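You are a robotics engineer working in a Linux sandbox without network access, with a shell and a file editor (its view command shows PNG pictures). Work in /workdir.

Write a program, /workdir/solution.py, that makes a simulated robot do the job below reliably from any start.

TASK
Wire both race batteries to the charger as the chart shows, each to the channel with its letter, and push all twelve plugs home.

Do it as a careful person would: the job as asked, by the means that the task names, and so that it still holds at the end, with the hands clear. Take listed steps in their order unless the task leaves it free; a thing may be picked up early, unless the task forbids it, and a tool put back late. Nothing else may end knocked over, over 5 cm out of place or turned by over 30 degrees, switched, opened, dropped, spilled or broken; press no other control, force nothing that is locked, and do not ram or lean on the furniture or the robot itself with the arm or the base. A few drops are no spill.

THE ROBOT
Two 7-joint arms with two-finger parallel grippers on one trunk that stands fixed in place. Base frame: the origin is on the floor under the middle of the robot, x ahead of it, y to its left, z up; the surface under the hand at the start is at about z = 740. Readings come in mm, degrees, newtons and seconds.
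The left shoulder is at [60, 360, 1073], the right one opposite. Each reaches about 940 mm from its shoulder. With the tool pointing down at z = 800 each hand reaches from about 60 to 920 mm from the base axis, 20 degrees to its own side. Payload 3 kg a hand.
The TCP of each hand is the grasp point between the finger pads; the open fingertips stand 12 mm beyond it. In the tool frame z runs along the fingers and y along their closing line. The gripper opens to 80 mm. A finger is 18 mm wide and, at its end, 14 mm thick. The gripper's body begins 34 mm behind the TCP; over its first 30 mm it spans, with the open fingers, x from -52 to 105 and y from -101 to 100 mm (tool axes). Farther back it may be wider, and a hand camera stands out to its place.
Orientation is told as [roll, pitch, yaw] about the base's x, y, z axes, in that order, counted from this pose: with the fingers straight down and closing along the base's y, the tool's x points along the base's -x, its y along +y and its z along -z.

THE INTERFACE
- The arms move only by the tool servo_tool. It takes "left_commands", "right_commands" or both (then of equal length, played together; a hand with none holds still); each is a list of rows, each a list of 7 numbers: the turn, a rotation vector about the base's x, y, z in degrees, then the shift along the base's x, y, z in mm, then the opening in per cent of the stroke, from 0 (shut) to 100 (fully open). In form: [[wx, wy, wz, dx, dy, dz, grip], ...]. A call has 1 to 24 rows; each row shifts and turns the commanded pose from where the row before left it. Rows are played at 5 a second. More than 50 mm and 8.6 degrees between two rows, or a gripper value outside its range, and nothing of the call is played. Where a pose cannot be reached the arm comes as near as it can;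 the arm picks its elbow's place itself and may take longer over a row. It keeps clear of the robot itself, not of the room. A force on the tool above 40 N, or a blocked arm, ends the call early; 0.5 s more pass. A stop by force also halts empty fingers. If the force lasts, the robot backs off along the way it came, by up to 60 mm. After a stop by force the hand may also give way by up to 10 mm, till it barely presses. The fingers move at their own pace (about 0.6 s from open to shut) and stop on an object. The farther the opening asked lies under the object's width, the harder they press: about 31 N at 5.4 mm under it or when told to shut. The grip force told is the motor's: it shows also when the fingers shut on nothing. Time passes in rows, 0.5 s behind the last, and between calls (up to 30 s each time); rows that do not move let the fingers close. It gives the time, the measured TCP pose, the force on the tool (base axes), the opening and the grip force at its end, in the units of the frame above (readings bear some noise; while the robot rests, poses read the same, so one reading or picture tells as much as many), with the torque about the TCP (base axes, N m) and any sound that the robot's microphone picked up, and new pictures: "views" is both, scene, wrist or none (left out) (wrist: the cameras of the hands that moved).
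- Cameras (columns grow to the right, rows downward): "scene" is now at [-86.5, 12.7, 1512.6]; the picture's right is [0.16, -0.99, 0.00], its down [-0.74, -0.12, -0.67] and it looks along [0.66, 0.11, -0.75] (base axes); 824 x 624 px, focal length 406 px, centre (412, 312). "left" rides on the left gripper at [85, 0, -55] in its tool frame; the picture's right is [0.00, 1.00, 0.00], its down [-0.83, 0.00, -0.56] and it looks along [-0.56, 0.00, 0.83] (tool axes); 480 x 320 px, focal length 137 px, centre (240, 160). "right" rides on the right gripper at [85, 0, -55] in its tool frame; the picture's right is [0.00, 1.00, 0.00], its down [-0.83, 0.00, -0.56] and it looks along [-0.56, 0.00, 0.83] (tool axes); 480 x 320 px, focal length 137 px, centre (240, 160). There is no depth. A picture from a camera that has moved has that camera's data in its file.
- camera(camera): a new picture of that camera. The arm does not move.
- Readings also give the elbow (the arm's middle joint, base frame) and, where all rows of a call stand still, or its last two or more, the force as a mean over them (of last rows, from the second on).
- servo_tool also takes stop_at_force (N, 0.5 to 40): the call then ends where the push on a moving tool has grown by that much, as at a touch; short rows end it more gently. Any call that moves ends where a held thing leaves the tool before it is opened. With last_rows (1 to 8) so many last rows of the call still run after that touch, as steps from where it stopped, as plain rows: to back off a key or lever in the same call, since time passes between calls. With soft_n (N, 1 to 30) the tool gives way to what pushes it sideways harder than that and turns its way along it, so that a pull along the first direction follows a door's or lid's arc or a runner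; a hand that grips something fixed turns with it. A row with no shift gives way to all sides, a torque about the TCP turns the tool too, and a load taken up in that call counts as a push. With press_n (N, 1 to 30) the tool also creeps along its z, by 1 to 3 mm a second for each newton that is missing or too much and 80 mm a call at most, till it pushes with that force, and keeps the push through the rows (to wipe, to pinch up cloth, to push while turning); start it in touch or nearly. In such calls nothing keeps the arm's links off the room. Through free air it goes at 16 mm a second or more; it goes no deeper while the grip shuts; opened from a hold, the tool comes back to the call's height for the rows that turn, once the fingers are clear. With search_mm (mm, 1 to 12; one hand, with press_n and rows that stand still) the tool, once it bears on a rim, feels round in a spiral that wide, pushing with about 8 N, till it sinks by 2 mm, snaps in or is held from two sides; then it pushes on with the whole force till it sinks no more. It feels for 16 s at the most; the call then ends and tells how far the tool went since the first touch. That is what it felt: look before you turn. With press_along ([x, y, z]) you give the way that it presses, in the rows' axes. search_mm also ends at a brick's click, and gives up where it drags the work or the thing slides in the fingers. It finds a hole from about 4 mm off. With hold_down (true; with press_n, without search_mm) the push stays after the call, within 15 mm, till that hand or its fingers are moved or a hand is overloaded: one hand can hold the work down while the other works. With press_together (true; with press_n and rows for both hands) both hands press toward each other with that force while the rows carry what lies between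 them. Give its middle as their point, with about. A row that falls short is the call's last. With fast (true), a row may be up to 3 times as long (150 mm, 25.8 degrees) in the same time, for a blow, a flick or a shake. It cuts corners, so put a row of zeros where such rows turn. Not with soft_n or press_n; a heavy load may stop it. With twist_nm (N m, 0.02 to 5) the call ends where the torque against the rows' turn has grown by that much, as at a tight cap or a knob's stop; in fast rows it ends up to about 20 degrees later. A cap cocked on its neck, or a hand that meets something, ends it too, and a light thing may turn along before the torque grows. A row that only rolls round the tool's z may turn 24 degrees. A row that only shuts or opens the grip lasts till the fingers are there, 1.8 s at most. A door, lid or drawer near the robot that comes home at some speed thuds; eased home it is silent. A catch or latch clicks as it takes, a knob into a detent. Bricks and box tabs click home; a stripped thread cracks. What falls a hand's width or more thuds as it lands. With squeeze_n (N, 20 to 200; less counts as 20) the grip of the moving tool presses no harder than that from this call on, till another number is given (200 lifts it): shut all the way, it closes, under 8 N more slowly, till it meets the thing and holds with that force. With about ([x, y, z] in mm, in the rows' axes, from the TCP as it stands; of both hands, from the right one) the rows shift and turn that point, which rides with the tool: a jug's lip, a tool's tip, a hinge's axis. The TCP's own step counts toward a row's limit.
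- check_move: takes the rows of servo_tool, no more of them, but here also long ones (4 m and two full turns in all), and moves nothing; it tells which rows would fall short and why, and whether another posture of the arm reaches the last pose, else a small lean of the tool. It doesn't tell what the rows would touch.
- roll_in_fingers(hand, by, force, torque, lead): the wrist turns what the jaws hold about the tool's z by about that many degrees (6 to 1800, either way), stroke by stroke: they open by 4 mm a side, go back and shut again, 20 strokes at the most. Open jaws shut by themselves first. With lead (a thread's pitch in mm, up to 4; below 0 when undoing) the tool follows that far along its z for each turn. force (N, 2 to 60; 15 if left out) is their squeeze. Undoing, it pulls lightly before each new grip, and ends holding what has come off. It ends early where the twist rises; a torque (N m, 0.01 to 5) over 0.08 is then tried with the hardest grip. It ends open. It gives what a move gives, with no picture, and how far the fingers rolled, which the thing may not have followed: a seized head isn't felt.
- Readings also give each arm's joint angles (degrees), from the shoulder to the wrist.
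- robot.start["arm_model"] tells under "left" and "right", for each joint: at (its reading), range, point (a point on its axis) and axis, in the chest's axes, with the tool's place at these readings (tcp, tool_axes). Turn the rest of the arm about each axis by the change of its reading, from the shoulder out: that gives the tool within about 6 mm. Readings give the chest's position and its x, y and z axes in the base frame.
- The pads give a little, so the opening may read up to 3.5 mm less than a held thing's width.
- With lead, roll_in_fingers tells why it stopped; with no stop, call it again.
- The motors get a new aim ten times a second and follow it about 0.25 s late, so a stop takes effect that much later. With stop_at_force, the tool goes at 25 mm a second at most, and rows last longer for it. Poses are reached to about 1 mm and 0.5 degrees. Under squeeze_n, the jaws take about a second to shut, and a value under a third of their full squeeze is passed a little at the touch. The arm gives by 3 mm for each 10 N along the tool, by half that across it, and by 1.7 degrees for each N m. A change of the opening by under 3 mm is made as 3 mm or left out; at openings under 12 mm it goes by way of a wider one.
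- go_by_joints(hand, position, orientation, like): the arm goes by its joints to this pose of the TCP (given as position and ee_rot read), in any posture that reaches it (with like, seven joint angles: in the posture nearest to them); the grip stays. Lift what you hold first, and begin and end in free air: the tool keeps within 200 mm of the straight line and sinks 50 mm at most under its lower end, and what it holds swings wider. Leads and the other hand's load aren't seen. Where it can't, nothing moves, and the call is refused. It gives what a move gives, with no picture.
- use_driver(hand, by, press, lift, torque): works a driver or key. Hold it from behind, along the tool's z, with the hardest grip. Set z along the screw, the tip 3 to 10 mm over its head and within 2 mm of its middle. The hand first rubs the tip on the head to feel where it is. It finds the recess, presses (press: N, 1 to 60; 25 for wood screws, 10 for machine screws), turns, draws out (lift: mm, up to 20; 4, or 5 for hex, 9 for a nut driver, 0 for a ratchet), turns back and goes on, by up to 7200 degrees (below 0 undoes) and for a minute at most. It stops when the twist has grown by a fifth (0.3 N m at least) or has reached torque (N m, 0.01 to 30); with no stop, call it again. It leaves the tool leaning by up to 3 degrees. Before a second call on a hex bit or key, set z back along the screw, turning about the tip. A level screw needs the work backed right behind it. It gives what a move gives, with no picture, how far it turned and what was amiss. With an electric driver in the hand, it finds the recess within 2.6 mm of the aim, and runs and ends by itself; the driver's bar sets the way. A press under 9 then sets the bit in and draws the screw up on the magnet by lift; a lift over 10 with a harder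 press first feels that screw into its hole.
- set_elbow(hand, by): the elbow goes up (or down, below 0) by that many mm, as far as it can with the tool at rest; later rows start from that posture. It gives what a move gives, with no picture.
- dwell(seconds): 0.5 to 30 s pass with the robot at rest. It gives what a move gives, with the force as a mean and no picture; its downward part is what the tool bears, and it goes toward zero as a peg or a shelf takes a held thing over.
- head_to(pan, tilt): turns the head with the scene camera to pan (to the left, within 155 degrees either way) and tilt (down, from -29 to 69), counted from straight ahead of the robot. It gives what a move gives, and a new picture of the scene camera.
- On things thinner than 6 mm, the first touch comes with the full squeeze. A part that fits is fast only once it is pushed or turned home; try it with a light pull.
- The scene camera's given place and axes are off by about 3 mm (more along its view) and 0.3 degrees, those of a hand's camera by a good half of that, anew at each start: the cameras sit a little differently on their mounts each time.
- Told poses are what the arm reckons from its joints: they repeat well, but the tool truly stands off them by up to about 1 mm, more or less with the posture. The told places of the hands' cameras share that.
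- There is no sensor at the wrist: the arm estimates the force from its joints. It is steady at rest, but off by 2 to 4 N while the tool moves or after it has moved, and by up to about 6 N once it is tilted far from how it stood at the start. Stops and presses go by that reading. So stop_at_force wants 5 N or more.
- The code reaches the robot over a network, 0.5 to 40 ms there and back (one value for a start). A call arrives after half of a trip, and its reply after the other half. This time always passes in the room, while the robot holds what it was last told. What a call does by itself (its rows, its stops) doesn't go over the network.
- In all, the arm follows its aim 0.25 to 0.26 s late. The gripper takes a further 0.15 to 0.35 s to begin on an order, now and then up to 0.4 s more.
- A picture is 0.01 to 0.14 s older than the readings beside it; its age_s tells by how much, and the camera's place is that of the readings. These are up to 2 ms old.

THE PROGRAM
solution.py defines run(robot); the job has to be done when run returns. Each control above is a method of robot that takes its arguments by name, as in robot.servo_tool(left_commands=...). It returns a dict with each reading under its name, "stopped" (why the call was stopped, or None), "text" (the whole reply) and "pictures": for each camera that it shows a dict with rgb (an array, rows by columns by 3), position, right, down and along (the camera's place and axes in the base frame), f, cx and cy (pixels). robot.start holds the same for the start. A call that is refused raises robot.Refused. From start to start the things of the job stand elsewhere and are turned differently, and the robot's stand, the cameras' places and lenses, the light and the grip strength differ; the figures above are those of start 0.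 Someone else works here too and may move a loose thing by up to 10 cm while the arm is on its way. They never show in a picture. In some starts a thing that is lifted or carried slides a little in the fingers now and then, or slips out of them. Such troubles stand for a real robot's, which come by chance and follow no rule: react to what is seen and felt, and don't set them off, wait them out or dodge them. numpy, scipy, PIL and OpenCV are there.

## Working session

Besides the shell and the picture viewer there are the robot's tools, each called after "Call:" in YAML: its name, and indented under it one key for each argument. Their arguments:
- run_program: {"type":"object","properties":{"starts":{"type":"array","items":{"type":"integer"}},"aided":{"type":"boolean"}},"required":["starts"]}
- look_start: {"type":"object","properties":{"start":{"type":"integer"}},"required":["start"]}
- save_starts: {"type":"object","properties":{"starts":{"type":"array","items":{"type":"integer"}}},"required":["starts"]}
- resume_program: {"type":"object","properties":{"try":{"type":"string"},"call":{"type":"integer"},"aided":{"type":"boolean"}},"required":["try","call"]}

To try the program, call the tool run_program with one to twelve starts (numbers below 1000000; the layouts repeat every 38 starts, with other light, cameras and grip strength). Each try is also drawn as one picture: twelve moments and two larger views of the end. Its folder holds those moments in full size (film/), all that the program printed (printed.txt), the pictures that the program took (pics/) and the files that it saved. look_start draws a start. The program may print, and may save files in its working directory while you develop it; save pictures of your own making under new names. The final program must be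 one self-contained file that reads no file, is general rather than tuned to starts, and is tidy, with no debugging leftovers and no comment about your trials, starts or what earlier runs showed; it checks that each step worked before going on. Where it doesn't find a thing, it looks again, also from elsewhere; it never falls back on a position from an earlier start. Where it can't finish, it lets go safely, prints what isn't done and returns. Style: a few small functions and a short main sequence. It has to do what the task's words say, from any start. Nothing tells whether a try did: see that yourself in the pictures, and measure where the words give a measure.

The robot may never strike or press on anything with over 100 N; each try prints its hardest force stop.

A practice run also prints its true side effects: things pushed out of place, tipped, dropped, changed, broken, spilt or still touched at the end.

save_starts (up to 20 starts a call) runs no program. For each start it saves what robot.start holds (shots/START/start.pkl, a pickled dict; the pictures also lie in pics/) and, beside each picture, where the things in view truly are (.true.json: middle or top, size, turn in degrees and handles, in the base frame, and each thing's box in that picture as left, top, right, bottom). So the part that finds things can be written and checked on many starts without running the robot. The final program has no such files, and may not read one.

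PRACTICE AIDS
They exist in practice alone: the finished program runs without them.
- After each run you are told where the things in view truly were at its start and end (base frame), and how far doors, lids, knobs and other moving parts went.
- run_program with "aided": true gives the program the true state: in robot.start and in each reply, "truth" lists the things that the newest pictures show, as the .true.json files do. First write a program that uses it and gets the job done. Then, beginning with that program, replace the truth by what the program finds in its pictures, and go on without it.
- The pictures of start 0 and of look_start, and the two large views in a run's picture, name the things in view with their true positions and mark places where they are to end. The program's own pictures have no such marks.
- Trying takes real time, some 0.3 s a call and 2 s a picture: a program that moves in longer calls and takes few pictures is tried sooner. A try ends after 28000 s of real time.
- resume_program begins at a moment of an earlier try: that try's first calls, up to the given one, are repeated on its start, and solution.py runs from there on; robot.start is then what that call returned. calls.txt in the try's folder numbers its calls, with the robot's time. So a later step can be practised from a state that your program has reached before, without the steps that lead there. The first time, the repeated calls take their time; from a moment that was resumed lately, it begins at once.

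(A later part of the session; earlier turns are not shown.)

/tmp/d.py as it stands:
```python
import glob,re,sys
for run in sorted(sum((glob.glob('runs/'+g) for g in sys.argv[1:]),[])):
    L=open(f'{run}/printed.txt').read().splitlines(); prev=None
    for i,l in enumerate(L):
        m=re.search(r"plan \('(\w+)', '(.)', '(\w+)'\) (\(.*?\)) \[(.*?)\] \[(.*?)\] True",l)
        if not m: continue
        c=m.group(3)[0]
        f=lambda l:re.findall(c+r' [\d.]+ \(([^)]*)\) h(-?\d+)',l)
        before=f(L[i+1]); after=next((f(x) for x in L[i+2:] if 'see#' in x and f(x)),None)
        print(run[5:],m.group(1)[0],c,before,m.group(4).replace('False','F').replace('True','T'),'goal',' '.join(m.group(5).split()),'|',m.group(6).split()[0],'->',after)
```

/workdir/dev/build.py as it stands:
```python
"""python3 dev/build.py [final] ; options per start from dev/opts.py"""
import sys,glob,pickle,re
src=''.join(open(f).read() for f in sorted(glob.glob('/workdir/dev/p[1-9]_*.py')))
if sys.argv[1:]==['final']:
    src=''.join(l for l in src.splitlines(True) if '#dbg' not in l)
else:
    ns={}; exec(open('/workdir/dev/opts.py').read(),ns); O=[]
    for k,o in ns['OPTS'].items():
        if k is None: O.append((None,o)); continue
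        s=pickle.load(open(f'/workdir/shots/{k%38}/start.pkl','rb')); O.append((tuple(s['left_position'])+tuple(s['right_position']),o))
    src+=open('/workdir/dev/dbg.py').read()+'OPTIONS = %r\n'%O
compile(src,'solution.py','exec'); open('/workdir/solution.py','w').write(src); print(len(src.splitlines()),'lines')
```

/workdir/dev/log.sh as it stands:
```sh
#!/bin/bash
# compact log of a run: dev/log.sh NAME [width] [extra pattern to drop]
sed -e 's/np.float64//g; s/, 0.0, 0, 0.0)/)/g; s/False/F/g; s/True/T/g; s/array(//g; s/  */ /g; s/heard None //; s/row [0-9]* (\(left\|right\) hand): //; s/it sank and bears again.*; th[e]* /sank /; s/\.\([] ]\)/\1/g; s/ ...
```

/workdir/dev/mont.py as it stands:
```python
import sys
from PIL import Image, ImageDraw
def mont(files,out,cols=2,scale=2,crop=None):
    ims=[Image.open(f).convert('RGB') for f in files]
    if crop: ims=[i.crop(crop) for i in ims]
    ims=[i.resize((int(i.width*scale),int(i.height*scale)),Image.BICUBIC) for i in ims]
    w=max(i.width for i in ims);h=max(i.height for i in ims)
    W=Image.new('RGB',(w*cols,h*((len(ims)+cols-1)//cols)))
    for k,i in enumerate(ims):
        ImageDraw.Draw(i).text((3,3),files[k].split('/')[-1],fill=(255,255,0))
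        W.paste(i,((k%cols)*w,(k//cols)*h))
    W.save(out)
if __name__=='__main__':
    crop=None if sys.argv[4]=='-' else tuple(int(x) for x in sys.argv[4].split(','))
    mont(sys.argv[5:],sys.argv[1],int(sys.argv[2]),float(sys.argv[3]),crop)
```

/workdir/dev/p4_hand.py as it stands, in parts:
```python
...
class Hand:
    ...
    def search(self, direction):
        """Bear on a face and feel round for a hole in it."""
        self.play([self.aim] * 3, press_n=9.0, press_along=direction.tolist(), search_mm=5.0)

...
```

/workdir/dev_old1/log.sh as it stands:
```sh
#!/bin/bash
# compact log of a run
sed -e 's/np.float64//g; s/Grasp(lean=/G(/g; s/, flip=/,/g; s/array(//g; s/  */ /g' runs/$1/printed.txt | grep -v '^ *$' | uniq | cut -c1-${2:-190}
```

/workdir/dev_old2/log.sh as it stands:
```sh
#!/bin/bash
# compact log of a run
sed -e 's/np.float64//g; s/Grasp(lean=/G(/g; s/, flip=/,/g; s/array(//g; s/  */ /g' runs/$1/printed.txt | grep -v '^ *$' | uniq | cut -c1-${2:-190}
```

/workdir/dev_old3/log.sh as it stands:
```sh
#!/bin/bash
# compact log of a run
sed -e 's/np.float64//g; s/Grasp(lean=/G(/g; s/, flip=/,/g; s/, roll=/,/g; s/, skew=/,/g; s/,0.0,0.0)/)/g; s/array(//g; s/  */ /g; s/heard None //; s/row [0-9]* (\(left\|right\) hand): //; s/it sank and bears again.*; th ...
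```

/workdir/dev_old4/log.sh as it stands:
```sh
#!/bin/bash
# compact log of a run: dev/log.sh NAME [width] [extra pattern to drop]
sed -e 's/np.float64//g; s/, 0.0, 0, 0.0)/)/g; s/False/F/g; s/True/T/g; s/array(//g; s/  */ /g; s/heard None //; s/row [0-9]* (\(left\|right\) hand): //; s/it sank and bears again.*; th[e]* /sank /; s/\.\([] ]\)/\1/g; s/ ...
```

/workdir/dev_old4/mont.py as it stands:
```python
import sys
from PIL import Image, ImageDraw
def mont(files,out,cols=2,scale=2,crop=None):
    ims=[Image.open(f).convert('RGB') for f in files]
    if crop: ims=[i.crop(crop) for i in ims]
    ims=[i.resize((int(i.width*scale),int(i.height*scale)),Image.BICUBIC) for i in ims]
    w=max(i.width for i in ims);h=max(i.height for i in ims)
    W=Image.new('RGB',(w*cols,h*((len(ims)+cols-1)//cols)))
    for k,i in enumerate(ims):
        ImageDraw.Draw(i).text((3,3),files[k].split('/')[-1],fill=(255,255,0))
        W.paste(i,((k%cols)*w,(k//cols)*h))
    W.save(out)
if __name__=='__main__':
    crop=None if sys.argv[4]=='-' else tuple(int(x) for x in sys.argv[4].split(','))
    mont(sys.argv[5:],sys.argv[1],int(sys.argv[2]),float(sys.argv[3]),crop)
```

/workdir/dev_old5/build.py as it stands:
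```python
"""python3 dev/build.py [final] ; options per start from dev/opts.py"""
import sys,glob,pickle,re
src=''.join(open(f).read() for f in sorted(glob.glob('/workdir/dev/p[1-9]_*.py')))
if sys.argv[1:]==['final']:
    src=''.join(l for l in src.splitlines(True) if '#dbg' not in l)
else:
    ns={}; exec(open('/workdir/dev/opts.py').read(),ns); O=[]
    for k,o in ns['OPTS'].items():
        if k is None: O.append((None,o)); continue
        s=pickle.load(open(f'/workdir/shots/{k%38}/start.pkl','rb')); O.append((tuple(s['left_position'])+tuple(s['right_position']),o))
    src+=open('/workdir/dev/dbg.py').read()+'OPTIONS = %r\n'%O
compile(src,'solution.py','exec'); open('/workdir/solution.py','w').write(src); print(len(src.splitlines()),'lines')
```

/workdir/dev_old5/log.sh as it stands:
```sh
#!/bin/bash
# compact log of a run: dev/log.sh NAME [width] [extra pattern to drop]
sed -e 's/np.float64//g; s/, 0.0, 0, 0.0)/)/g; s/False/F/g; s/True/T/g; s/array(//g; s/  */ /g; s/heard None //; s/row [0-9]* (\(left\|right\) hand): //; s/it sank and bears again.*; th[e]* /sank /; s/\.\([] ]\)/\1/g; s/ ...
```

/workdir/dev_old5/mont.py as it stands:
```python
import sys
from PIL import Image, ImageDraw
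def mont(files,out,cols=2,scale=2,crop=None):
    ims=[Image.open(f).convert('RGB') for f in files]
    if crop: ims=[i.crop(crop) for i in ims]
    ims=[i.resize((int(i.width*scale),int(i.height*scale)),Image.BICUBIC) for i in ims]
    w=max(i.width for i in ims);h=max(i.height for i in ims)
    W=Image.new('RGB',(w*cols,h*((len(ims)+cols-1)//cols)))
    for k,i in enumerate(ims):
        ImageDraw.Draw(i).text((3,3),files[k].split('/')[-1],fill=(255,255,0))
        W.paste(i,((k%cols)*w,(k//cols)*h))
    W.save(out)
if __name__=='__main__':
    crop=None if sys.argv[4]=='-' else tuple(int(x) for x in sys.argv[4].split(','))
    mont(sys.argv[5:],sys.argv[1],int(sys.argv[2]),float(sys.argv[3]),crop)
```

```bash
cd /workdir; cat > dev/sum.py <<'E'
"""one line per try: plans, troubles, stops"""
import sys,re,glob
for run in sorted(sum((glob.glob('runs/'+g) for g in sys.argv[1:]),[])):
    out=[]
    for l in open(f'{run}/printed.txt'):
        m=re.search(r"plan \('(\w+)', '(.)', '(\w+)'\).* (True|False)$",l.strip())
        if m: out.append(' '+m.group(1)[0]+m.group(3)[0]+('~' if m.group(4)=='True' else ''))
        elif re.search(r'pushed \S+ True',l): out.append('+')
        elif re.search(r'pushed \S+ False',l): out.append('-')
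        elif l.lstrip().startswith('search'): out.append('s')
        elif l.lstrip().startswith('waggle'): out.append('w')
        elif 'regrip' in l: out.append('R')
        elif 'caught' in l and l.startswith(' '): out.append('C')
        elif 'heard' in l and 'heard None' not in l and 'snap' not in l: out.append('[%s]'%l.split('heard')[1][:12])
        elif re.match(r'\w+ plug of',l): out.append('{%s}'%' '.join(l.split(':')[1].split()[-3:]))
        elif l.startswith('home') or 'Error' in l or l.startswith('not '): out.append(' '+l.strip())
    s=''.join(out); s=re.sub(r'((?: \w+~?)?\{[^}]*\})\1+',lambda m:m.group(1)+'x%d'%(len(m.group(0))//len(m.group(1))),s)
    print(run[5:]+':'+s)
E
python3 dev/sum.py '034_*'; dev/log.sh 034_start11 200 | grep -B3 -A3 -m2 '!'
```

```text
034_start11: cwsw+ Aw~ Aw~ Aw~ Aw~ Aw~ Awsw+ cb+ Abs+ cr{on its way} cr+ Ar+ cr+ Br~{on its way}x8 cw{on its way} cws+ Bw~ Bws+ cb+ Bb~ Bb+ home: 11
034_start12: cws+ Aw~ Aw~ Aw~ Aw~ Aw~ Aw~ Aw~ Aw~ cb+ Ab~ Ab+ cr+{cannot be gripped}x8 cr+ Br~{on its way}x8 cws+ Bwsw-{not click home} Bwsw+ cb+ Bb+ home: 9
034_start13: cwsw+ Aw~ Aw~ Awsw+ cb+ Ab~ Ab+ cr+ Ars+ cr+ Br~{on its way}x2 Br~ Br~ Br~ Brsw-swR+ cws-{not click home}{cannot be gripped}x7 cb+ Bb+ home: 10
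034_start14: cws+ Aw~ Aw~ Aw~ Aw~ Aw~ Aw~ Awsw+ cb+ Abs+ cr+ Ar+ cr+ Br~{on its way}x8 cws+ Bwsw+ cb+ Bb~ Bb+ home: 11
034_start15: cws+ Aw~ Awsw+ cbs+ Ab+ cr+ Ars+ cr+ Br~{on its way}x8 cwsw+ Bws+ cb+ Bb~ Bb+ home: 11
034_start16: cwsw+ Aw~ Aw~ Aw~ Aw~ Aw~ Aw~ Aw~ Aw~ cbs+ Ab~ Absw-sw-sw-{not click home} Ab~{on its way} Ab~ Ab~ Ab---{not click home} Ab{(gap 13.3 mm)} Ab{it was seen} cr+ Ar+ cr+ Br~{on its way} Br~ Br+ cws+ Bw~ Bwsw+ cb+ Bb~ Bb+ home: 10
plan ('charger', 'A', 'red') (0, F) [18 92 40] [1 0 0] F
 see#28 445.9 r 1.00 (-113 215 6) h-88 e(-1 1 0)
 gripped 451.0 11.2 [0.4 -0 -0.5]
 ! left 452.2 the held thing left the tool; the commanded pose is now [573.6 164.3 834.3] [-1.8 0.1 0.3]
red plug of A: the left hand was stopped on its way
follow 460.3 5 [0.3 -0.4 0 ] 0.0
 see#30 466.3 r 0.94 (-72 214 5) h-89 e(-1 0 1) | r 0.90 (-117 205 5) h-86 e(-0 1 1)
--
follow 623.2 4 [0.3 0.1 0 ] 0.0
 see#43 627.8 r 0.82 (16 -144 5) h-32 e(-1 1 -2) | b 0.86 (-70 -215 5) h93 e(0 -2 1) | b 0.63 (-112 -215 6) h92 e(0 -2 1) | w 0.93 (84 -217 6) h90 e(71 -243 -26) | w 0.90 (126 -217 5) h90 e(113 -242 -
plan ('B', 'B', 'red') (15, F, 8, 15, 0.0) [5 -228 19] [-13 -15 8] T
 ! right 634.8 the force on the tool passed its limit at 40 N (the r [710.4 -193.2 818.9] [0.1 -0.5 1.1]
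red plug of B: the right hand was stopped on its way
follow 641.9 4 [0.1 0.1 0 ] 0.0
 see#45 646.4 r 0.78 (17 -144 6) h-31 e(-0 0 -2) | b 0.88 (-71 -215 5) h93 e(0 -2 0) | b 0.72 (-112 -215 5) h92 e(0 -2 1) | w 0.92 (84 -218 6) h90 e(71 -244 -26) | w 0.91 (126 -218 6) h91 e(113 -243 -
```

```bash
cd /workdir; python3 /tmp/d.py '034_*' | tr -d "'" | grep " A w" | cut -c5-150; grep -h "left the tool" runs/034_*/printed.txt | cut -c1-150; dev/log.sh 034_start13 150 'see#|^follow' | grep -A12 "'charger', 'B', 'white'" | head -14
```

```text
start11 A w [(5 153 9, 34)] (15, F, -8, -15, 0.0) goal 5. 228. 19. | 16. -> [(9 225 6, 45)]
start11 A w [(9 225 6, 44)] (0, F, 0, 0, 0.0) goal 18. 227. 13. | 16. -> [(16 223 5, 43)]
start11 A w [(16 223 6, 42)] (0, F, 0, 0, 0.0) goal 28. 227. 13. | 16. -> [(28 223 6, 41)]
start11 A w [(28 223 5, 41)] (0, F, 0, 0, 0.0) goal 8. 227. 13. | 16. -> [(8 223 6, 43)]
start11 A w [(8 223 6, 43)] (0, F, 0, 0, 0.0) goal 18. 227. 13. | 16. -> [(19 222 5, 41)]
start12 A w [(6 154 7, 33)] (15, F, -8, -15, 0.0) goal 5. 228. 19. | 14. -> [(8 224 6, 43)]
start12 A w [(9 224 6, 42)] (0, F, 0, 0, 0.0) goal 18. 227. 13. | 14. -> [(17 222 6, 41)]
start12 A w [(17 222 5, 41)] (0, F, 0, 0, 0.0) goal 28. 227. 13. | 14. -> [(27 223 6, 39)]
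start12 A w [(27 223 6, 39)] (0, F, 0, 0, 0.0) goal 8. 227. 13. | 14. -> [(9 223 6, 43)]
start12 A w [(9 223 7, 43)] (0, F, 0, 0, 0.0) goal 18. 227. 13. | 14. -> [(17 224 6, 41)]
start12 A w [(17 224 6, 40)] (0, F, 0, 0, 0.0) goal 28. 227. 13. | 14. -> [(27 224 6, 40)]
start12 A w [(28 224 5, 40)] (0, F, 0, 0, 0.0) goal 8. 227. 13. | 14. -> [(5 223 6, 44)]
start12 A w [(5 223 6, 43)] (0, F, 0, 0, 0.0) goal -12. 227. 13. | 14. -> [(-15 227 6, 47)]
start13 A w [(7 158 8, 34)] (15, F, -8, -15, 0.0) goal 5. 228. 19. | 14. -> [(8 223 6, 41)]
start13 A w [(8 222 5, 40)] (0, F, 0, 0, 0.0) goal 18. 227. 13. | 14. -> [(18 224 5, 40)]
start14 A w [(6 154 9, 35)] (15, F, -8, -15, 0.0) goal 5. 228. 19. | 16. -> [(11 224 5, 43)]
start14 A w [(10 224 6, 42)] (0, F, 0, 0, 0.0) goal -12. 227. 13. | 16. -> [(-15 222 6, 47)]
start14 A w [(-15 222 6, 47)] (0, F, 0, 0, 0.0) goal 8. 227. 13. | 16. -> [(7 223 6, 42)]
start14 A w [(7 222 6, 42)] (0, F, 0, 0, 0.0) goal 18. 227. 13. | 16. -> [(17 224 6, 43)]
start14 A w [(17 224 6, 42)] (0, F, 0, 0, 0.0) goal 28. 227. 13. | 16. -> [(29 223 6, 40)]
start14 A w [(29 223 6, 40)] (0, F, 0, 0, 0.0) goal 18. 237. 13. | 16. -> [(18 230 6, 45)]
start15 A w [(6 152 10, 33)] (15, F, -8, -15, 0.0) goal 15. 228. 19. | 16. -> [(20 225 6, 42)]
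start16 A w [(6 155 9, 34)] (15, F, -8, -15, 0.0) goal 5. 228. 19. | 16. -> [(7 222 6, 43)]
start16 A w [(7 223 6, 43)] (0, F, 0, 0, 0.0) goal 18. 227. 13. | 16. -> [(17 222 6, 42)]
start16 A w [(17 222 6, 41)] (0, F, 0, 0, 0.0) goal 28. 227. 13. | 16. -> [(27 222 6, 41)]
start16 A w [(27 222 6, 40)] (0, F, 0, 0, 0.0) goal 8. 227. 13. | 16. -> [(5 223 6, 45)]
start16 A w [(5 223 8, 45)] (0, F, 0, 0, 0.0) goal -12. 227. 13. | 16. -> [(-13 222 6, 47)]
start16 A w [(-13 222 8, 47)] (0, F, 0, 0, 0.0) goal 8. 227. 13. | 16. -> [(5 223 6, 44)]
start16 A w [(5 223 6, 44)] (0, F, 0, 0, 0.0) goal -12. 227. 13. | 16. -> [(-12 225 6, 47)]
start16 A w [(-12 225 6, 47)] (0, F, 0, 0, 0.0) goal 8. 227. 13. | 16. -> [(8 222 6, 43)]
  ! left 452.2 heard None row 4 (left hand): the held thing left the tool; the commanded pose is now [573.6 164.3 834.3] [-1.8  0.1  0.3]
  ! right 794.3 heard None row 7 (right hand): the held thing left the tool; the commanded pose is no [ 700.1 -270.5  834.5] [ 0.  -0.7 -0.5]
  ! left 586.5 heard None row 5 (left hand): the held thing left the tool; the commanded pose is now [711.5 269.6 792.8] [ 0.6  0.3 -0.9]
plan ('charger', 'B', 'white') (0, F) [18 -92 40] [-1 0 0] F
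 see#53 766.8 w 0.81 (83 -218 6) h88 p2 e(61 -245 -25)
 gripped 771.3 10.9 [1.1 -0 0.6]
 held: [16 119 -1] tilt 90 yaw -88.0
 entered 783.9 depth 2.8 [-5.2 0.6 0.1]
 search 798.5 depth 11.3 [3.2 -3.2 0.6] [-2 -0.7 -0.5]
 pushed 806.7 F [5.7 -2.9 0.6] 10.9
 held: [1 119 -1] tilt 91 yaw -87.0
 held: [19 119 -1] tilt 91 yaw -88.0
white plug of B: the plug did not click home
follow 830.7 3 [5 -2.3 0 ] 0.1
 see#58 836.9 b 1.00 (-71 -214 6) h90 e(0 0 1) | b 0.82 (-113 -215 6) h89 e(-0 -0 1) | w 0.93 (62 -201 6) h96 e(43 -228 -26) | w 0.86 (77 -211 6) h75 
white plug of B: the plug lies where it cannot be gripped
```

```bash
cd /workdir; dev/log.sh 034_start16 170 '^follow' | sed -n "/'charger', 'A', 'black'/,/'charger', 'A', 'red'/p" | sed 's/ e([^)]*)//g' | head -80
```

```text
plan ('charger', 'A', 'black') (0, F) [18 60 40] [1 0 0] F
 see#23 365.1 b 0.90 (83 216 4) h-89
 gripped 370.0 11.2 [-0.2 0 0.1]
 held: [-1 -0 1] tilt 90 yaw -89.0
 entered 382.0 depth 2.4 [-11.7 0.6 -0.2]
 search 384.8 depth 10.3 [-3.8 1.1 0.5] [-2 -0.1 0.8]
 pushed 392.1 T [0.2 1.4 0.4] 11.2
 see#26 411.0 r 0.90 (-72 216 5) h-90 | r 0.75 (-114 216 5) h-89 | b 0.82 (40 174 5) h4 | w 0.85 (6 154 5) h30
plan ('A', 'A', 'black') (15, F, -8, 0, 0.0) [15 228 19] [16 -15 -8] T
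 see#27 417.7 b 0.86 (40 174 5) h4
 see#28 437.3 r 0.91 (-72 216 6) h-89 | r 0.77 (-114 216 5) h-89 | b 1.01 (23 225 6) h31 | w 0.88 (9 149 5) h28
 unreachable left hand would fall short: row 7, 8 (row 7: joint 5 at its end (1 is at the shoulder); short by 13.0 mm and 8
 unreachable left hand would fall short: row 8, 9 (row 8: joint 5 at its end (1 is at the shoulder); short by 24.0 mm and 1
 unreachable left hand would fall short: row 8, 9 (row 8: joint 5 at its end (1 is at the shoulder); short by 12.0 mm and 8
 unreachable left hand would fall short: row 8, 9 (row 8: joint 5 at its end (1 is at the shoulder); short by 25.0 mm and 1
 unreachable left hand would fall short: row 8, 9 (row 8: joint 5 at its end (1 is at the shoulder); short by 11.0 mm and 8
 unreachable left hand would fall short: row 8, 9 (row 8: joint 5 at its end (1 is at the shoulder); short by 25.0 mm and 1
 unreachable left hand would fall short: row 8, 9 (row 8: joint 5 at its end (1 is at the shoulder); short by 6.0 mm and 5.
 unreachable left hand would fall short: row 9 (row 9: joint 2, 5 at its end (1 is at the shoulder); short by 85.0 mm and 1
 unreachable left hand would fall short: row 9 (row 9: joint 5 at its end (1 is at the shoulder); short by 75.0 mm and 0.0 
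 unreachable left hand would fall short: row 9 (row 9: joint 2, 5 at its end (1 is at the shoulder); short by 22.0 mm and 1
 unreachable left hand would fall short: row 8, 9 (row 8: joint 5 at its end (1 is at the shoulder); short by 11.0 mm and 8
 unreachable left hand would fall short: row 8, 9 (row 8: joint 5 at its end (1 is at the shoulder); short by 23.0 mm and 1
 unreachable left hand would fall short: row 9 (row 9: joint 5 at its end (1 is at the shoulder); short by 10.0 mm and 0.0 
plan ('A', 'A', 'black') (30, F, 0.0, -20, 3) [-95 34 46] [166 57 0] F
 see#29 444.5 b 0.68 (23 225 5) h30 p1
 gripped 451.7 11.2 [0.8 -0 -0 ]
 held: [-1 1 -1] tilt 7 yaw 75.0
 entered 469.3 depth -1.0 [0.1 0.1 15 ]
 search 486.2 depth 0.4 [6.1 -2.6 13.6] [2.4 2 8 ]
 waggle 489.3 depth 0.4 [5.9 -2.7 13.6] [1.3 2.3 15.1]
 pushed 489.3 F [5.9 -2.7 13.6] 11.2
 held: [-3 1 0] tilt 15 yaw 75.0
 held: [-3 1 -1] tilt 15 yaw 75.0
 entered 495.1 depth 0.4 [0.3 0.3 13.6]
 search 512.3 depth 1.3 [5 -3.4 12.7] [1.1 2.2 7.8]
 waggle 515.4 depth 1.3 [5 -3.6 12.7] [0.7 1 10.7]
 pushed 515.4 F [5 -3.6 12.7] 11.2
 held: [-4 1 0] tilt 19 yaw 75.0
 held: [-4 1 -0] tilt 19 yaw 75.0
 entered 521.3 depth 1.0 [0.4 0.3 13 ]
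 search 538.4 depth 1.4 [5.2 -2.4 12.6] [2.7 4.7 8 ]
 waggle 541.5 depth 1.5 [4.9 -2.9 12.5] [1.6 4.4 13.6]
 pushed 541.5 F [4.9 -2.9 12.5] 11.2
 held: [-4 2 0] tilt 20 yaw 76.0
 held: [-4 1 1] tilt 20 yaw 75.0
black plug of A: the plug did not click home
 see#38 571.6 r 0.86 (-114 216 6) h-90 | r 0.90 (-72 216 6) h-90 | b 0.99 (25 220 5) h41 | w 0.96 (7 148 6) h31
 unreachable left hand would fall short: row 8, 9 (row 8: joint 5 at its end (1 is at the shoulder); short by 13.0 mm and 8
 unreachable left hand would fall short: row 9, 10 (row 9: joint 5 at its end (1 is at the shoulder); short by 24.0 mm and 
 unreachable left hand would fall short: row 7, 8 (row 7: joint 5 at its end (1 is at the shoulder); short by 13.0 mm and 8
 unreachable left hand would fall short: row 8, 9 (row 8: joint 5 at its end (1 is at the shoulder); short by 24.0 mm and 1
 unreachable left hand would fall short: row 8, 9 (row 8: joint 5 at its end (1 is at the shoulder); short by 8.0 mm and 5.
 unreachable left hand would fall short: row 9 (row 9: joint 2, 5 at its end (1 is at the shoulder); short by 85.0 mm and 1
 unreachable left hand would fall short: row 8, 9 (row 8: joint 5 at its end (1 is at the shoulder); short by 14.0 mm and 8
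 unreachable left hand would fall short: row 8, 9 (row 8: joint 5 at its end (1 is at the shoulder); short by 25.0 mm and 1
 unreachable left hand would fall short: row 9 (row 9: joint 5 at its end (1 is at the shoulder); short by 75.0 mm and 0.0 
 unreachable left hand would fall short: row 9 (row 9: joint 2, 5 at its end (1 is at the shoulder); short by 22.0 mm and 1
plan ('A', 'A', 'black') (0, F, 0, 0, 0.0) [8 227 13] [16 0 0] T
 see#39 580.1 b 0.74 (25 221 5) h40 p5
 ! left 586.5 the held thing left the tool; the commanded pose is now [711.5 269.6 792.8] [0.6 0.3 -0.9]
black plug of A: the left hand was stopped on its way
 see#41 599.6 r 0.86 (-114 217 5) h-90 | r 0.90 (-71 217 5) h-89 | b 1.01 (22 217 5) h42 | w 0.96 (8 148 6) h31
 unreachable left hand would fall short: row 8, 9 (row 8: joint 5 at its end (1 is at the shoulder); short by 14.0 mm and 8
 unreachable left hand would fall short: row 9, 10 (row 9: joint 5 at its end (1 is at the shoulder); short by 23.0 mm and 
 unreachable left hand would fall short: row 8, 9 (row 8: joint 5 at its end (1 is at the shoulder); short by 8.0 mm and 5.
 unreachable left hand would fall short: row 9 (row 9: joint 2, 5 at its end (1 is at the shoulder); short by 82.0 mm and 1
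 unreachable left hand would fall short: row 8, 9 (row 8: joint 5 at its end (1 is at the shoulder); short by 14.0 mm and 8
 unreachable left hand would fall short: row 8, 9 (row 8: joint 5 at its end (1 is at the shoulder); short by 25.0 mm and 1
plan ('A', 'A', 'black') (0, F, 0, 0, 0.0) [28 227 13] [16 0 0] T
 see#42 608.0 b 0.66 (23 218 5) h41 p10
 see#43 628.5 r 0.83 (-113 217 5) h-90 | r 0.91 (-71 216 5) h-90 | b 1.00 (30 222 5) h41 | w 0.94 (8 148 6) h31
 unreachable left hand would fall short: row 8, 9 (row 8: joint 5 at its end (1 is at the shoulder); short by 13.0 mm and 8
 unreachable left hand would fall short: row 8, 9 (row 8: joint 5 at its end (1 is at the shoulder); short by 24.0 mm and 1
 unreachable left hand would fall short: row 8, 9 (row 8: joint 5 at its end (1 is at the shoulder); short by 14.0 mm and 8
 unreachable left hand would fall short: row 9, 10 (row 9: joint 5 at its end (1 is at the shoulder); short by 24.0 mm and 
 unreachable left hand would fall short: row 8, 9 (row 8: joint 5 at its end (1 is at the shoulder); short by 9.0 mm and 5.
 unreachable left hand would fall short: row 9 (row 9: joint 2, 5 at its end (1 is at the shoulder); short by 75.0 mm and 1
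 unreachable left hand would fall short: row 9 (row 9: joint 5 at its end (1 is at the shoulder); short by 75.0 mm and 0.0 
 unreachable left hand would fall short: row 9 (row 9: joint 2, 5 at its end (1 is at the shoulder); short by 22.0 mm and 1
```

```bash
cd /workdir; dev/log.sh 018_start5 260 '^follow|held|entered|searched' | sed 's/ e([^)]*)//g; s/ [01]\.[0-9][0-9] (/(/g' | grep -v unreach | head -32; python3 dev/mont.py v/a.png 3 0.66 - runs/034_start15/see01[0-9].jpg 2>/dev/null; ls runs/034_start15/film
```

```text
 see#1 36.8 r(-71 216 5) h-90 | r(-113 216 5) h-90 | b(125 216 5) h-89 | b(83 215 5) h-89 | w(26 219 6) h-90 | w(-16 219 6) h-90
plan ('charger', 'A', 'black') Grasp(lean=0, flip=F, roll=0.0, skew=0.0) 0 None None
 see#2 41.9 b(83 216 5) h-90 p-2
 gripped 46.2 11.1 [0.1 0 0.4]
 held: [1 0 0] tilt 90 yaw -91.0
 entered 60.3 depth 6.8 [-7.2 -0.2 -0.1]
 pushed 63.9 T [-0.9 -0.2 -0.1] [-8.9 4 2.3] 11.1
follow 78.3 10 [0.2 -0.2 0 ] 0.0
 see#5 82.8 r(-71 215 5) h-91 | r(-113 216 5) h-91 | b(38 143 6) h-5 | w(26 218 5) h-90 | w(-16 218 5) h-89
plan ('A', 'A', 'black') Grasp(lean=45, flip=T, roll=0.0, skew=0.0) -45 Grasp(lean=15, flip=F, roll=-8, skew=-30) ([50., 179]), -90)
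 see#6 89.6 b(38 143 6) h-4 p-2
 first grip 94.2 10.9
black plug of A: the plug has to be taken anew
follow 110.4 10 [0.1 -0.1 0 ] 0.0
 see#8 114.9 r(-71 216 5) h-91 | r(-113 216 5) h-91 | b(53 179 5) h-51 | w(-16 218 6) h-89 | w(26 219 6) h-90
plan ('A', 'A', 'black') Grasp(lean=45, flip=T, roll=0.0, skew=0.0) -45 Grasp(lean=15, flip=T, roll=0, skew=-30) ([60., 180]), -90)
 see#9 125.0 b(52 179 7) h-50 p9
 first grip 130.1 11.1
 see#10 140.7 b(60 189 6) h-87
black plug of A: the fingers do not hold the plug squarely (gap 1.5 mm)
follow 155.3 10 [-0 0 0] 0.0
 see#12 163.1 r(-71 216 5) h-90 | r(-113 216 5) h-91 | b(68 170 5) h-50 | w(47 227 5) h-80 | w(-15 219 6) h-91
plan ('charger', 'A', 'white') Grasp(lean=0, flip=F, roll=0.0, skew=0.0) 0 None None
 see#13 168.4 w(-15 219 6) h-91 p1
 gripped 173.0 11.1 [-0 -0 0.8]
 held: [1 1 -1] tilt 93 yaw -91.0
 entered 185.3 depth -1.2 [-9.2 -0.5 -0.3]
 searched 195.8 depth 3.7 [-4.3 -0.1 -0.4]
 pushed 198.7 T [-0.4 -0.8 -0.2] [-6.1 0.1 0.4] 11.1
follow 212.4 8 [0.8 -0.1 0 ] -0.0
 see#16 216.9 r(-71 216 5) h-90 | r(-113 216 5) h-90 | b(65 166 5) h-43 | w(45 200 6) h25
plan ('A', 'A', 'white') Grasp(lean=45, flip=T, roll=0.0, skew=0.0) -90 Grasp(lean=30, flip=T, roll=-8, skew=-30) ([41., 210]), 0)
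00_0s.png
01_39s.png
02_64s.png
03_116s.png
04_167s.png
05_207s.png
06_289s.png
07_366s.png
08_507s.png
09_702s.png
10_781s.png
11_878s.png
```

```bash
cd /workdir; wc -l dev/p*.py dev/dbg.py dev/build.py; cat dev/p1_geo.py
```

```text
  194 dev/p1_geo.py
  176 dev/p2_view.py
  131 dev/p3_plug.py
  139 dev/p4_hand.py
  127 dev/p5_plan.py
  344 dev/p6_task.py
   63 dev/dbg.py
   12 dev/build.py
 1186 total
"""Wire two race batteries to the duo charger and push all twelve plugs home.

Each hand wires the battery on its own side. The charger ends go in first, while the other
hand holds the charger down; then the loose ends are taken with a leaning hand and stood
upright in the battery. Lengths are in mm, angles in degrees and forces in newtons.
A tool pose is (x, y, z, yaw, pitch, roll); pitch turns the tool about the fingers' closing line.
"""
import itertools
from contextlib import contextmanager
from dataclasses import dataclass, replace

import cv2
import numpy as np
from scipy import ndimage
from scipy.optimize import least_squares, minimize
from scipy.spatial.transform import Rotation

UP = np.array([0.0, 0.0, 1.0])
COLOURS = ("red", "black", "white")

# The things of the job, each in its own frame.
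TABLE_HEIGHT, BOARD_THICKNESS = 740.0, 9.0
SOCKET_HEIGHT = {"A": 25.0, "B": 25.0, "charger": 32.0}
BATTERY_SOCKETS = {"red": 32.0, "white": 0.0, "black": -32.0}
CHANNEL_SOCKETS = {"A": {"red": 92.0, "black": 60.0, "white": 28.0},
                   "B": {"red": -28.0, "black": -60.0, "white": -92.0}}
BATTERY_BOX = ((-24, -52, -25), (24, 88, 0))
TRAY_BOX = ((-30, -58, -25), (30, 94, -17))
CHARGER_BOX = ((0, -113, -32), (105, 113, 25))
CHOCK_BOX = ((-8, -124, -32), (112, 124, -22))
PLUG_BODY, PLUG_HALF_HEIGHT, PLUG_TAIL = 24.0, 5.5, 33.0
NOSE = {"red": 14.0, "black": 14.0, "white": 8.0}
CABLE_REACH = 265.0


class Trouble(Exception):
    """A step did not work."""


class Crowded(Trouble):
    """A plug has to be moved to a clear place before it can be gripped well."""


# ---------------------------------------------------------------- geometry

def turn(yaw, pitch=0.0):
    """Rotation by pitch about y, then by yaw about z."""
    a, b = np.radians(yaw), np.radians(pitch)
    ca, sa, cb, sb = np.cos(a), np.sin(a), np.cos(b), np.sin(b)
    return np.array([[ca * cb, -sa, ca * sb], [sa * cb, ca, sa * sb], [-sb, 0.0, cb]])


def tool_axes(pose):
    return Rotation.from_euler("ZXY", pose[[3, 5, 4]], degrees=True).as_matrix() * [-1, 1, -1]


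def wrap(angle):
    return (angle + 180.0) % 360.0 - 180.0


def shifted(pose, by):
    return np.r_[pose[:3] + by, pose[3:]]


def raised(pose, height):
    return shifted(pose, UP * max(height - pose[2], 0))


def backed(pose, by):
    """A pose drawn back along the fingers."""
    return shifted(pose, -by * tool_axes(pose)[:, 2])


def corners(low, high):
    return np.array(list(itertools.product(*zip(low, high))), float)


@dataclass
class Frame:
    """A place with a heading and a pitch. A plug's has its origin at the shoulder, x to the tip."""
    at: np.ndarray
    yaw: float = 0.0
    pitch: float = 0.0

    @property
    def axes(self):
        return turn(self.yaw, self.pitch)

    def outward(self, points):
        return self.at + np.asarray(points, float) @ self.axes.T

    def inward(self, points):
        return (np.asarray(points, float) - self.at) @ self.axes


@dataclass
class Box:
    frame: Frame
    low: tuple
    high: tuple

    def distance(self, points):
        local = self.frame.inward(points)
        out = np.maximum(np.subtract(self.low, local), local - self.high)
        return np.linalg.norm(np.maximum(out, 0), axis=-1) + np.minimum(out.max(-1), 0)

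    def corners(self):
        return self.frame.outward(corners(self.low, self.high))


def swivelled(plug, yaw, pitch=0.0):
    """A plug turned by these angles about the middle of its body."""
    middle = Frame(plug.outward([-PLUG_BODY / 2, 0, 0]), plug.yaw + yaw, plug.pitch + pitch)
    return replace(middle, at=middle.outward([PLUG_BODY / 2, 0, 0]))


def plug_box(plug, colour):
    return Box(plug, (-PLUG_TAIL, -6, -6), (NOSE[colour], 6, 6))


class Bench:
    """Where the batteries and the charger are, and which plugs are home."""

    def __init__(self, parts, home):
        self.parts, self.home = dict(parts), home

    @property
    def mat(self):
        return self.parts["A"].at[2] - SOCKET_HEIGHT["A"]

    @property
    def safe(self):
        """A height at which a hand clears everything on the board."""
        return self.mat + 125.0

    @property
    def board(self):
        """The middle of the mat, reckoned from the two batteries."""
        a, b = self.parts["A"], self.parts["B"]
        middle = Frame((a.at + b.at) / 2, (a.yaw + b.yaw) / 2)
        return Frame(middle.outward([86, 18, -SOCKET_HEIGHT["A"]]), middle.yaw)

    def socket(self, part, letter, colour):
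        """The frame that a plug has when it is home in this socket."""
        frame = self.parts[part]
        if part == "charger":
            return Frame(frame.outward([0, CHANNEL_SOCKETS[letter][colour], 0]), frame.yaw)
        return Frame(frame.outward([0, BATTERY_SOCKETS[colour], 0]), frame.yaw + 90, 90.0)

    def sockets(self, part):
        return [(part, letter, colour) for letter in "AB" for colour in COLOURS if part in (letter, "charger")]

    def bodies(self):
        charger = self.parts["charger"]
        return ([Box(self.parts[letter], *box) for letter in "AB" for box in (BATTERY_BOX, TRAY_BOX)]
                + [Box(charger, *CHARGER_BOX), Box(charger, *CHOCK_BOX)])

    def seated(self):
        return [Box(self.socket(*key), (-PLUG_TAIL, -6, -6), (0, 6, 6)) for key in self.home]

    def chart(self):
        return Box(Frame(self.board.outward([178, 0, -BOARD_THICKNESS]), self.board.yaw, 22.0), (0, -280, 0), (150, 280, 330))

    def obstacles(self):
        table = Box(self.board, (-300, -600, -100), (400, 600, -BOARD_THICKNESS))
        board = Box(self.board, (-156, -400, -100), (156, 400, 0))
        return [table, board, self.chart()] + self.bodies() + self.seated()


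def surface(low, high, step=8.0):
    """Points on the faces of a box."""
    lines = [np.linspace(a, b, int(np.ceil((b - a) / step)) + 1) for a, b in zip(low, high)]
    grid = np.stack(np.meshgrid(*lines, indexing="ij"), -1).reshape(-1, 3)
    return grid[np.any((grid == low) | (grid == high), axis=1)]


HAND_BODY = np.vstack([
    surface((-22, -102, -70), (22, 102, -35), 11), surface((-32, -102, -102), (32, 102, -70), 16),
    surface((-52, -35, -102), (-22, 35, -44), 12), surface((-50, -50, -210), (50, 50, -102), 25),
    Frame(np.array([84.5, 0, -55]), 0, -34).outward(surface((-13, -22, -22), (13, 22, 0))),
    surface((40, -8, -105), (90, 8, -85), 16)])
FINGER = np.vstack([surface((-9, 0, -6), (9, 14, 12), 5), surface((-10, 2, -20), (10, 21, -10)),
                    surface((-10, 4, -35), (10, 27, -24))])


def finger_points(gap):
    finger = FINGER + [0, gap / 2, 0]
    return np.vstack([finger, finger * [1, -1, 1]])


def clearance(points, poses, boxes):
    """The least distance between tool points, carried through these poses, and the boxes."""
    world = np.vstack([pose[:3] + points @ tool_axes(pose).T for pose in poses])
    return min((box.distance(world).min() for box in boxes), default=np.inf)
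```

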